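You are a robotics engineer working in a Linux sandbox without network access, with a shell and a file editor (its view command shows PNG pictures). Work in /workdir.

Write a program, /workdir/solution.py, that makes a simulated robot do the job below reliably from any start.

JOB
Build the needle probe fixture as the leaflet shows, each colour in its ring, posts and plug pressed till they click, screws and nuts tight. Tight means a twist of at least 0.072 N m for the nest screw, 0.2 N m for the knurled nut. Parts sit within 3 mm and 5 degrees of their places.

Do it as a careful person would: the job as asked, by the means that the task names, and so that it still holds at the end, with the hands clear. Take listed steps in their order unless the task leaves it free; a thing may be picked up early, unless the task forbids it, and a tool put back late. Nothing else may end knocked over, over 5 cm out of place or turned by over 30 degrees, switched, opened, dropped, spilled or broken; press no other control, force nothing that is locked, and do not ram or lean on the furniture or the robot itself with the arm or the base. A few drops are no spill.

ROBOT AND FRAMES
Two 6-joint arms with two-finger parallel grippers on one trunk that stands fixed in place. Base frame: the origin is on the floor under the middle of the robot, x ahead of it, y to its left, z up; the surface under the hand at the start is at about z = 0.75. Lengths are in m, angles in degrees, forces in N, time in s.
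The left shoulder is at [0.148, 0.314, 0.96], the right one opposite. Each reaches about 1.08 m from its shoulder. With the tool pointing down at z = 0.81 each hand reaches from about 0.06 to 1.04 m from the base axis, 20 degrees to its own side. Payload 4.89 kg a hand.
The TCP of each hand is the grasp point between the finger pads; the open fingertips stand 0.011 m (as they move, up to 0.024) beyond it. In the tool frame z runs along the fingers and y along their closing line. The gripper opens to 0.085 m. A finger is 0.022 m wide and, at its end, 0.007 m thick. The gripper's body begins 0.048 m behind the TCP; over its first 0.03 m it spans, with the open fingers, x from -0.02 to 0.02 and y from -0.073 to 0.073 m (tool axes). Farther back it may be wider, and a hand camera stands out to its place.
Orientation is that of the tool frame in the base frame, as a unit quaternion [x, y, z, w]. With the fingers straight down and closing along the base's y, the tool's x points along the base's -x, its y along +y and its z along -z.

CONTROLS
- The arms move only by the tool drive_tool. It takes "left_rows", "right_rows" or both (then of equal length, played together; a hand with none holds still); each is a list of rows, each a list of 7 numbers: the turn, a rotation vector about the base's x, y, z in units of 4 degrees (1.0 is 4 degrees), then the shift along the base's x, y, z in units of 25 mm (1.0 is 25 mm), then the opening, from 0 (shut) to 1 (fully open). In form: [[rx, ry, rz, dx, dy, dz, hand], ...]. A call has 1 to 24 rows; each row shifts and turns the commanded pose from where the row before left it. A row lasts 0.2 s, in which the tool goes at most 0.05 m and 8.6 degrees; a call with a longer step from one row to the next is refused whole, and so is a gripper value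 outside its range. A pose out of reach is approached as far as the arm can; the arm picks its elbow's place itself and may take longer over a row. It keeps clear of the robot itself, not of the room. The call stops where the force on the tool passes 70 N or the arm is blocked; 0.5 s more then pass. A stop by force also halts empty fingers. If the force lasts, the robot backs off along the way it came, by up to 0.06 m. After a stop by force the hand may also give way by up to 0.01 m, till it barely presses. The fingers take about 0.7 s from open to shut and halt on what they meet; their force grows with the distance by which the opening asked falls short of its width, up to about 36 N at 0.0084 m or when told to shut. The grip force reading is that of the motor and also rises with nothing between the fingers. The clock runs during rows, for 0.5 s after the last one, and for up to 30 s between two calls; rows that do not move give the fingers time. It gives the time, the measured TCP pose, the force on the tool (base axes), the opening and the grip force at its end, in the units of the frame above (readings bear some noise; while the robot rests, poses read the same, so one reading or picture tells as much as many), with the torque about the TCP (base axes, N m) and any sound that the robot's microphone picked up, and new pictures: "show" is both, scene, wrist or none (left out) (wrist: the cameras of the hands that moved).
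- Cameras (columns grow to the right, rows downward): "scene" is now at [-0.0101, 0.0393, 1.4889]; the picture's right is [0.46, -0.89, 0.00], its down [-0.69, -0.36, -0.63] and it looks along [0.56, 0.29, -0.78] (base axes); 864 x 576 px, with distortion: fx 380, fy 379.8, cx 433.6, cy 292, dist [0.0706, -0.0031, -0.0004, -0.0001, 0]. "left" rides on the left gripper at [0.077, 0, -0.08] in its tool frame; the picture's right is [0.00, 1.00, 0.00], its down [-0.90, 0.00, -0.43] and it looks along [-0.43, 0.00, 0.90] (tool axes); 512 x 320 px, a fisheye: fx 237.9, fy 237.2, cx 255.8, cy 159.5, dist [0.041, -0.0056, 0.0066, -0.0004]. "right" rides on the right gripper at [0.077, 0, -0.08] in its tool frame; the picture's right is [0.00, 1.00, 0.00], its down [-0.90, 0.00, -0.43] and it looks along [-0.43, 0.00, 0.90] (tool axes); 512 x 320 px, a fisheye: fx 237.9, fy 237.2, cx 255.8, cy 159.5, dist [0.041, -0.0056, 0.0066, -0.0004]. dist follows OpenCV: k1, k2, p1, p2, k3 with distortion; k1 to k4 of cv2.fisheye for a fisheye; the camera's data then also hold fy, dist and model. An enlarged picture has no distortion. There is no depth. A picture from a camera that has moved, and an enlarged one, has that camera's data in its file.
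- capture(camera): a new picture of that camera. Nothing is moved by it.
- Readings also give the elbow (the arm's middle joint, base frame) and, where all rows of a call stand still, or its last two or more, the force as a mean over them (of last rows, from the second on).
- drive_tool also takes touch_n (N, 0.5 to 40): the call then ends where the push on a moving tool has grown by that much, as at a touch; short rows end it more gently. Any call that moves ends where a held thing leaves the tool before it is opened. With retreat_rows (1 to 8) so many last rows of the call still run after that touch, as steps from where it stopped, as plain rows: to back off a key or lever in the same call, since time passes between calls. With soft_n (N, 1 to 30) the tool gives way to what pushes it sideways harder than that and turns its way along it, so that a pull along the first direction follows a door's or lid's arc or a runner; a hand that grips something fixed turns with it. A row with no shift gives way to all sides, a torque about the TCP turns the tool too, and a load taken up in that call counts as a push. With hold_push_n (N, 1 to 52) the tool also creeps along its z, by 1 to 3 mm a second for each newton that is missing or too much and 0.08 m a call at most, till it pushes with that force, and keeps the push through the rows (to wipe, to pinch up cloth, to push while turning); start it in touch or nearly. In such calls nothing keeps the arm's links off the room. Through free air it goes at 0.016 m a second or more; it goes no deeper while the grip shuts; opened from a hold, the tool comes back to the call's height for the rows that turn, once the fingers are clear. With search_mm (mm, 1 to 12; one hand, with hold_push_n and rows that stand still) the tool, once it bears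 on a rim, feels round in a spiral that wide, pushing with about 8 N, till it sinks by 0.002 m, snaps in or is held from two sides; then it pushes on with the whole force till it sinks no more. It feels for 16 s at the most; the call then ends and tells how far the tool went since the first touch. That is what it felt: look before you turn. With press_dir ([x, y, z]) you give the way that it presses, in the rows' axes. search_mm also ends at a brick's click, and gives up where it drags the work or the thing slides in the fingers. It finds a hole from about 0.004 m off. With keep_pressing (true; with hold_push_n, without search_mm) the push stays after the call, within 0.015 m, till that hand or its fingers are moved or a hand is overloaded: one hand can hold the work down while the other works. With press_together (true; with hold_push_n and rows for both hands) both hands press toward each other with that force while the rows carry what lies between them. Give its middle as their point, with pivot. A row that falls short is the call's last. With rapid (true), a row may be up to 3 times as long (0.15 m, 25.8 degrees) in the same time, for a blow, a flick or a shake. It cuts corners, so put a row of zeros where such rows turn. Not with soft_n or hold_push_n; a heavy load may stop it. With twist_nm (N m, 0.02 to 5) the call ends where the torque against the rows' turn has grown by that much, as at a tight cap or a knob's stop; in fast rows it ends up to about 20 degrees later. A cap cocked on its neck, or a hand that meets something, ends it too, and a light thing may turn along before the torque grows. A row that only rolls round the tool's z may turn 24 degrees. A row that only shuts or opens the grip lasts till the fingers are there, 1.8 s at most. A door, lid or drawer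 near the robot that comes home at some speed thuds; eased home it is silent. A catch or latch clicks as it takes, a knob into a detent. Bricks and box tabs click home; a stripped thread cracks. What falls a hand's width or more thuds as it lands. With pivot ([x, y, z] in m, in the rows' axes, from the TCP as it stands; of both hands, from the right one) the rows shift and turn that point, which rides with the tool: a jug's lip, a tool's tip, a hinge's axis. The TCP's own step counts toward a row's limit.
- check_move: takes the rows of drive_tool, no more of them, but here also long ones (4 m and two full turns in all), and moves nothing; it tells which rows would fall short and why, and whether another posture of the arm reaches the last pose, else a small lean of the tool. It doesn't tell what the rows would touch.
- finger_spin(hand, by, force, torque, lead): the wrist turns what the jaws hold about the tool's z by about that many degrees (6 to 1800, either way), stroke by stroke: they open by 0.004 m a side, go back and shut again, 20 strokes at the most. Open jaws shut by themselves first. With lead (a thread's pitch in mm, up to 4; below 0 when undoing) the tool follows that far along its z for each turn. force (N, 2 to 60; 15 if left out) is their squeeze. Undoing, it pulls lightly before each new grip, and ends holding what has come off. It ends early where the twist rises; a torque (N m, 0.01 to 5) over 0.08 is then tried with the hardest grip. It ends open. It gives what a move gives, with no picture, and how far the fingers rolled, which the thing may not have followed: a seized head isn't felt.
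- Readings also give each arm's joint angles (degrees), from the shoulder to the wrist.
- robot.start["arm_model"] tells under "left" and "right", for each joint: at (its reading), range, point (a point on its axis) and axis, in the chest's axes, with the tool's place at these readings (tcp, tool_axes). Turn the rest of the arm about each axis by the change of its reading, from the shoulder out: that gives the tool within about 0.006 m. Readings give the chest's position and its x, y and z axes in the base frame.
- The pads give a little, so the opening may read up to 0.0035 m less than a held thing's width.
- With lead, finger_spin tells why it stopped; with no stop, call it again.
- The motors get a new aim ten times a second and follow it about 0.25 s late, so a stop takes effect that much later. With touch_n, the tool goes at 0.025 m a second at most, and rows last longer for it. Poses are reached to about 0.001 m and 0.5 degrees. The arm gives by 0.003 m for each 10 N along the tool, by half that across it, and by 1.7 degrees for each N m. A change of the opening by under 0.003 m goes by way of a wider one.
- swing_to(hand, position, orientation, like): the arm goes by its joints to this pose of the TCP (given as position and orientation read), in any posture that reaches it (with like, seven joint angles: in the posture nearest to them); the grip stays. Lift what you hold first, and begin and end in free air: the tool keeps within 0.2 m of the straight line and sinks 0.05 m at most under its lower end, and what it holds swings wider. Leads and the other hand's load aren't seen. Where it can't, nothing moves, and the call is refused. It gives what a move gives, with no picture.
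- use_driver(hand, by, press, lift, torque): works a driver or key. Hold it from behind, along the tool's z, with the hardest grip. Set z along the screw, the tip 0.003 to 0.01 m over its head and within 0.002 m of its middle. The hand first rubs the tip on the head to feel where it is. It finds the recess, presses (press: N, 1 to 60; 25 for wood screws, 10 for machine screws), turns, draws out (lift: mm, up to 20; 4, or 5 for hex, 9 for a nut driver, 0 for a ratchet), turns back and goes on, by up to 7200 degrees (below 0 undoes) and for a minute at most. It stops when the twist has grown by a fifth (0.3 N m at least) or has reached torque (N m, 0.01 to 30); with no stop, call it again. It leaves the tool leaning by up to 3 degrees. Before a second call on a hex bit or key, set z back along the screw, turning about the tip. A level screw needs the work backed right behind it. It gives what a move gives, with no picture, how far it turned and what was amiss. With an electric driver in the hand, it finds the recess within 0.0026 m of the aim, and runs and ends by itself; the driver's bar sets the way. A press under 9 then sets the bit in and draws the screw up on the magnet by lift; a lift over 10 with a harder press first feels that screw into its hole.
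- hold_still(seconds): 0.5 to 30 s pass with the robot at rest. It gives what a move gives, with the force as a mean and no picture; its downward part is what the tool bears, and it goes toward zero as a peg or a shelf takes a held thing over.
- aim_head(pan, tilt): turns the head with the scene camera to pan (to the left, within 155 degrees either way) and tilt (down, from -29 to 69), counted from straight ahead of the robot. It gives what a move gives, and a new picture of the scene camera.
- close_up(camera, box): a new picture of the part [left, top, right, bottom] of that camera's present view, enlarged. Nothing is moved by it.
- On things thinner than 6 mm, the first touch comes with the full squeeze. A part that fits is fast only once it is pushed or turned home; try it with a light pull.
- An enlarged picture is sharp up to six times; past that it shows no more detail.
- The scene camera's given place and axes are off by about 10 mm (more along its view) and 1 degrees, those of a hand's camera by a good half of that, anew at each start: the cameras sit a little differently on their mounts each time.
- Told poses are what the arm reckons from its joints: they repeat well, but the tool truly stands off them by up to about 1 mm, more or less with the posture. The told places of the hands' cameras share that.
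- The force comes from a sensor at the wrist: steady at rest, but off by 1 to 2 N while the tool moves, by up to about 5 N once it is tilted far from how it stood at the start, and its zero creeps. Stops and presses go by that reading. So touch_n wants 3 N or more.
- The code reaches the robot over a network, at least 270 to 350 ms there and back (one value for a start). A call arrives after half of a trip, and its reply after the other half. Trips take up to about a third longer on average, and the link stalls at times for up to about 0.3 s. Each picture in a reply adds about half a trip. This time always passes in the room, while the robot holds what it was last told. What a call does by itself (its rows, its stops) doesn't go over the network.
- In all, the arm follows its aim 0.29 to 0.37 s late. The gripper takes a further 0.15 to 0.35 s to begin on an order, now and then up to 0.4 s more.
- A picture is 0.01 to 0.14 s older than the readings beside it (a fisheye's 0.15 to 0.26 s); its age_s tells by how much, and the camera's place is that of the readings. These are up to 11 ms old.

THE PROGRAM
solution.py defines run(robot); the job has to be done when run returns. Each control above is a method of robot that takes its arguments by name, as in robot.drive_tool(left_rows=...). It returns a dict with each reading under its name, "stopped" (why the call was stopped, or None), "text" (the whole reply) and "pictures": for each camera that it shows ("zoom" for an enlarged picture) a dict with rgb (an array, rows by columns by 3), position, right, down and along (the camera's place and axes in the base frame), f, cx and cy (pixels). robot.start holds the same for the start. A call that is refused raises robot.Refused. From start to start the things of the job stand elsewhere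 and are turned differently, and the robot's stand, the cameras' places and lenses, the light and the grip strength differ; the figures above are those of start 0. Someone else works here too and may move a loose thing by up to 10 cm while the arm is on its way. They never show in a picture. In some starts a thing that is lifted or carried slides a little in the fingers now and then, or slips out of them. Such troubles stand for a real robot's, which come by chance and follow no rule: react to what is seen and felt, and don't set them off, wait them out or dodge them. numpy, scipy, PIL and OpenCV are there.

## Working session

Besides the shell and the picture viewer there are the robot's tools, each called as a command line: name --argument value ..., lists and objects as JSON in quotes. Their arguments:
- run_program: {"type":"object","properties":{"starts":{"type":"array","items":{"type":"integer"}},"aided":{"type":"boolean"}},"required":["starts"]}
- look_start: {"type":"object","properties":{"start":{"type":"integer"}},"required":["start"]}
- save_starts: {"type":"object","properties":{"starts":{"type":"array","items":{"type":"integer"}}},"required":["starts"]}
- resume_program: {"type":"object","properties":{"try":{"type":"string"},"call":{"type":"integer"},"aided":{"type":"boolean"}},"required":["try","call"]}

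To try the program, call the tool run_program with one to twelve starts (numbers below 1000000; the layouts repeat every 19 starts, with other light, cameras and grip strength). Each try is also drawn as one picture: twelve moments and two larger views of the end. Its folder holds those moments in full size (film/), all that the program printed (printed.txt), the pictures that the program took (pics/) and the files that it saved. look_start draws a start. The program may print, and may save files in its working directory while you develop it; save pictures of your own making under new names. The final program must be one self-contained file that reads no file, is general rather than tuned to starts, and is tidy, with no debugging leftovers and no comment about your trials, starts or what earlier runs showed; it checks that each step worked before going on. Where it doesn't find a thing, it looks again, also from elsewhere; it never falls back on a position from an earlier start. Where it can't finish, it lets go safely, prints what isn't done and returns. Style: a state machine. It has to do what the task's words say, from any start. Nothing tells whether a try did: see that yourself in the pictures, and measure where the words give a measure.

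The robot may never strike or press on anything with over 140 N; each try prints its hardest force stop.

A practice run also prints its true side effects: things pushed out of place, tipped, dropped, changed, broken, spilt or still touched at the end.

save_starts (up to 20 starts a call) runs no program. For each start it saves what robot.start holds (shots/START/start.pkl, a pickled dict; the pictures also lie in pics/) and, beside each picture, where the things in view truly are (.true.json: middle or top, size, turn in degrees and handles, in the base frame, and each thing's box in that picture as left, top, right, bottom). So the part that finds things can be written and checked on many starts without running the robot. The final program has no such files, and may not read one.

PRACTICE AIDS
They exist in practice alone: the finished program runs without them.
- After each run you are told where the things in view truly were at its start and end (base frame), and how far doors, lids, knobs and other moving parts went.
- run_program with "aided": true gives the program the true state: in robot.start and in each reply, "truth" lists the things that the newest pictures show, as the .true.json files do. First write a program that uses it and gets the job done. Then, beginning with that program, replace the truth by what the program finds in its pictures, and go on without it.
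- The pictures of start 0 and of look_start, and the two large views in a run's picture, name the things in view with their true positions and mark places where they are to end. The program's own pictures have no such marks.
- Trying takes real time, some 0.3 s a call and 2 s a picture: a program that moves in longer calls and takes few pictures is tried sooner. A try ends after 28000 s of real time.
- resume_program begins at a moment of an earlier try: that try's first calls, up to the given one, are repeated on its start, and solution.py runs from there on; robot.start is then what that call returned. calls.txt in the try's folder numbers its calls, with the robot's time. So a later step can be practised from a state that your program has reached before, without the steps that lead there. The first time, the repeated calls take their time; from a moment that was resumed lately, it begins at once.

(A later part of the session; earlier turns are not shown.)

View /tmp/a.png

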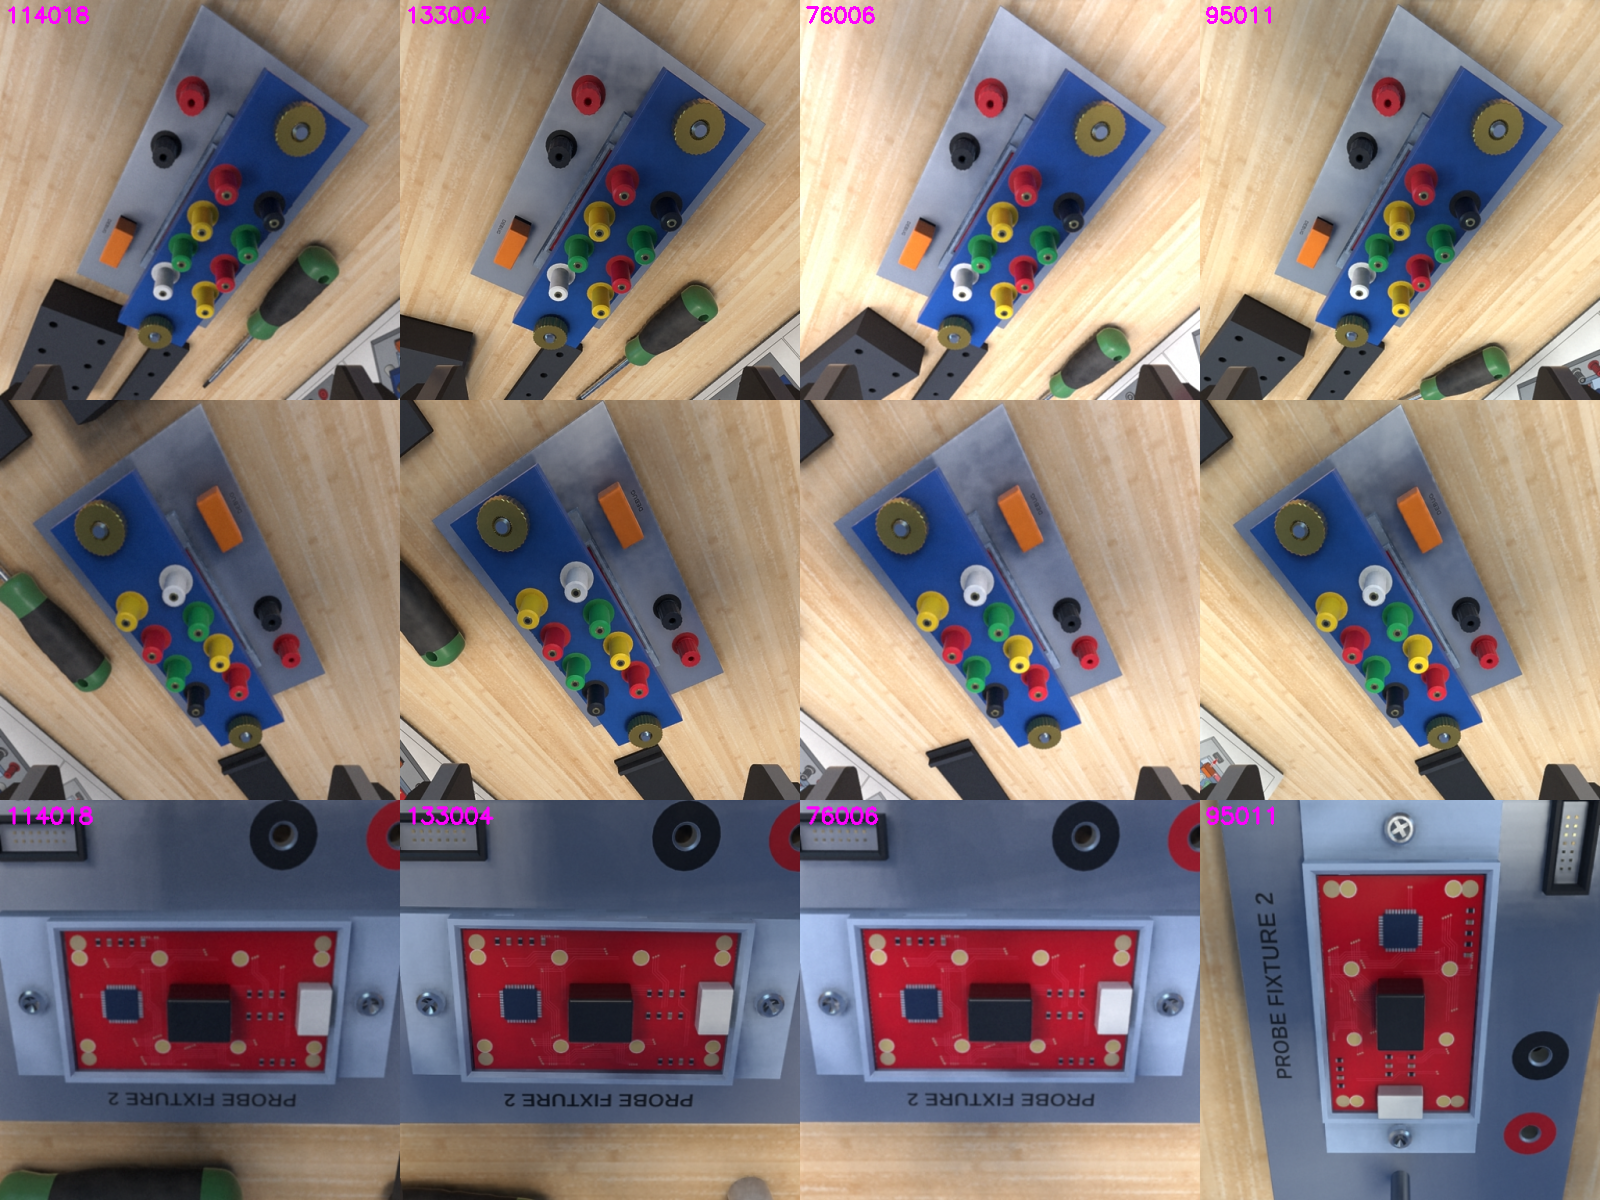

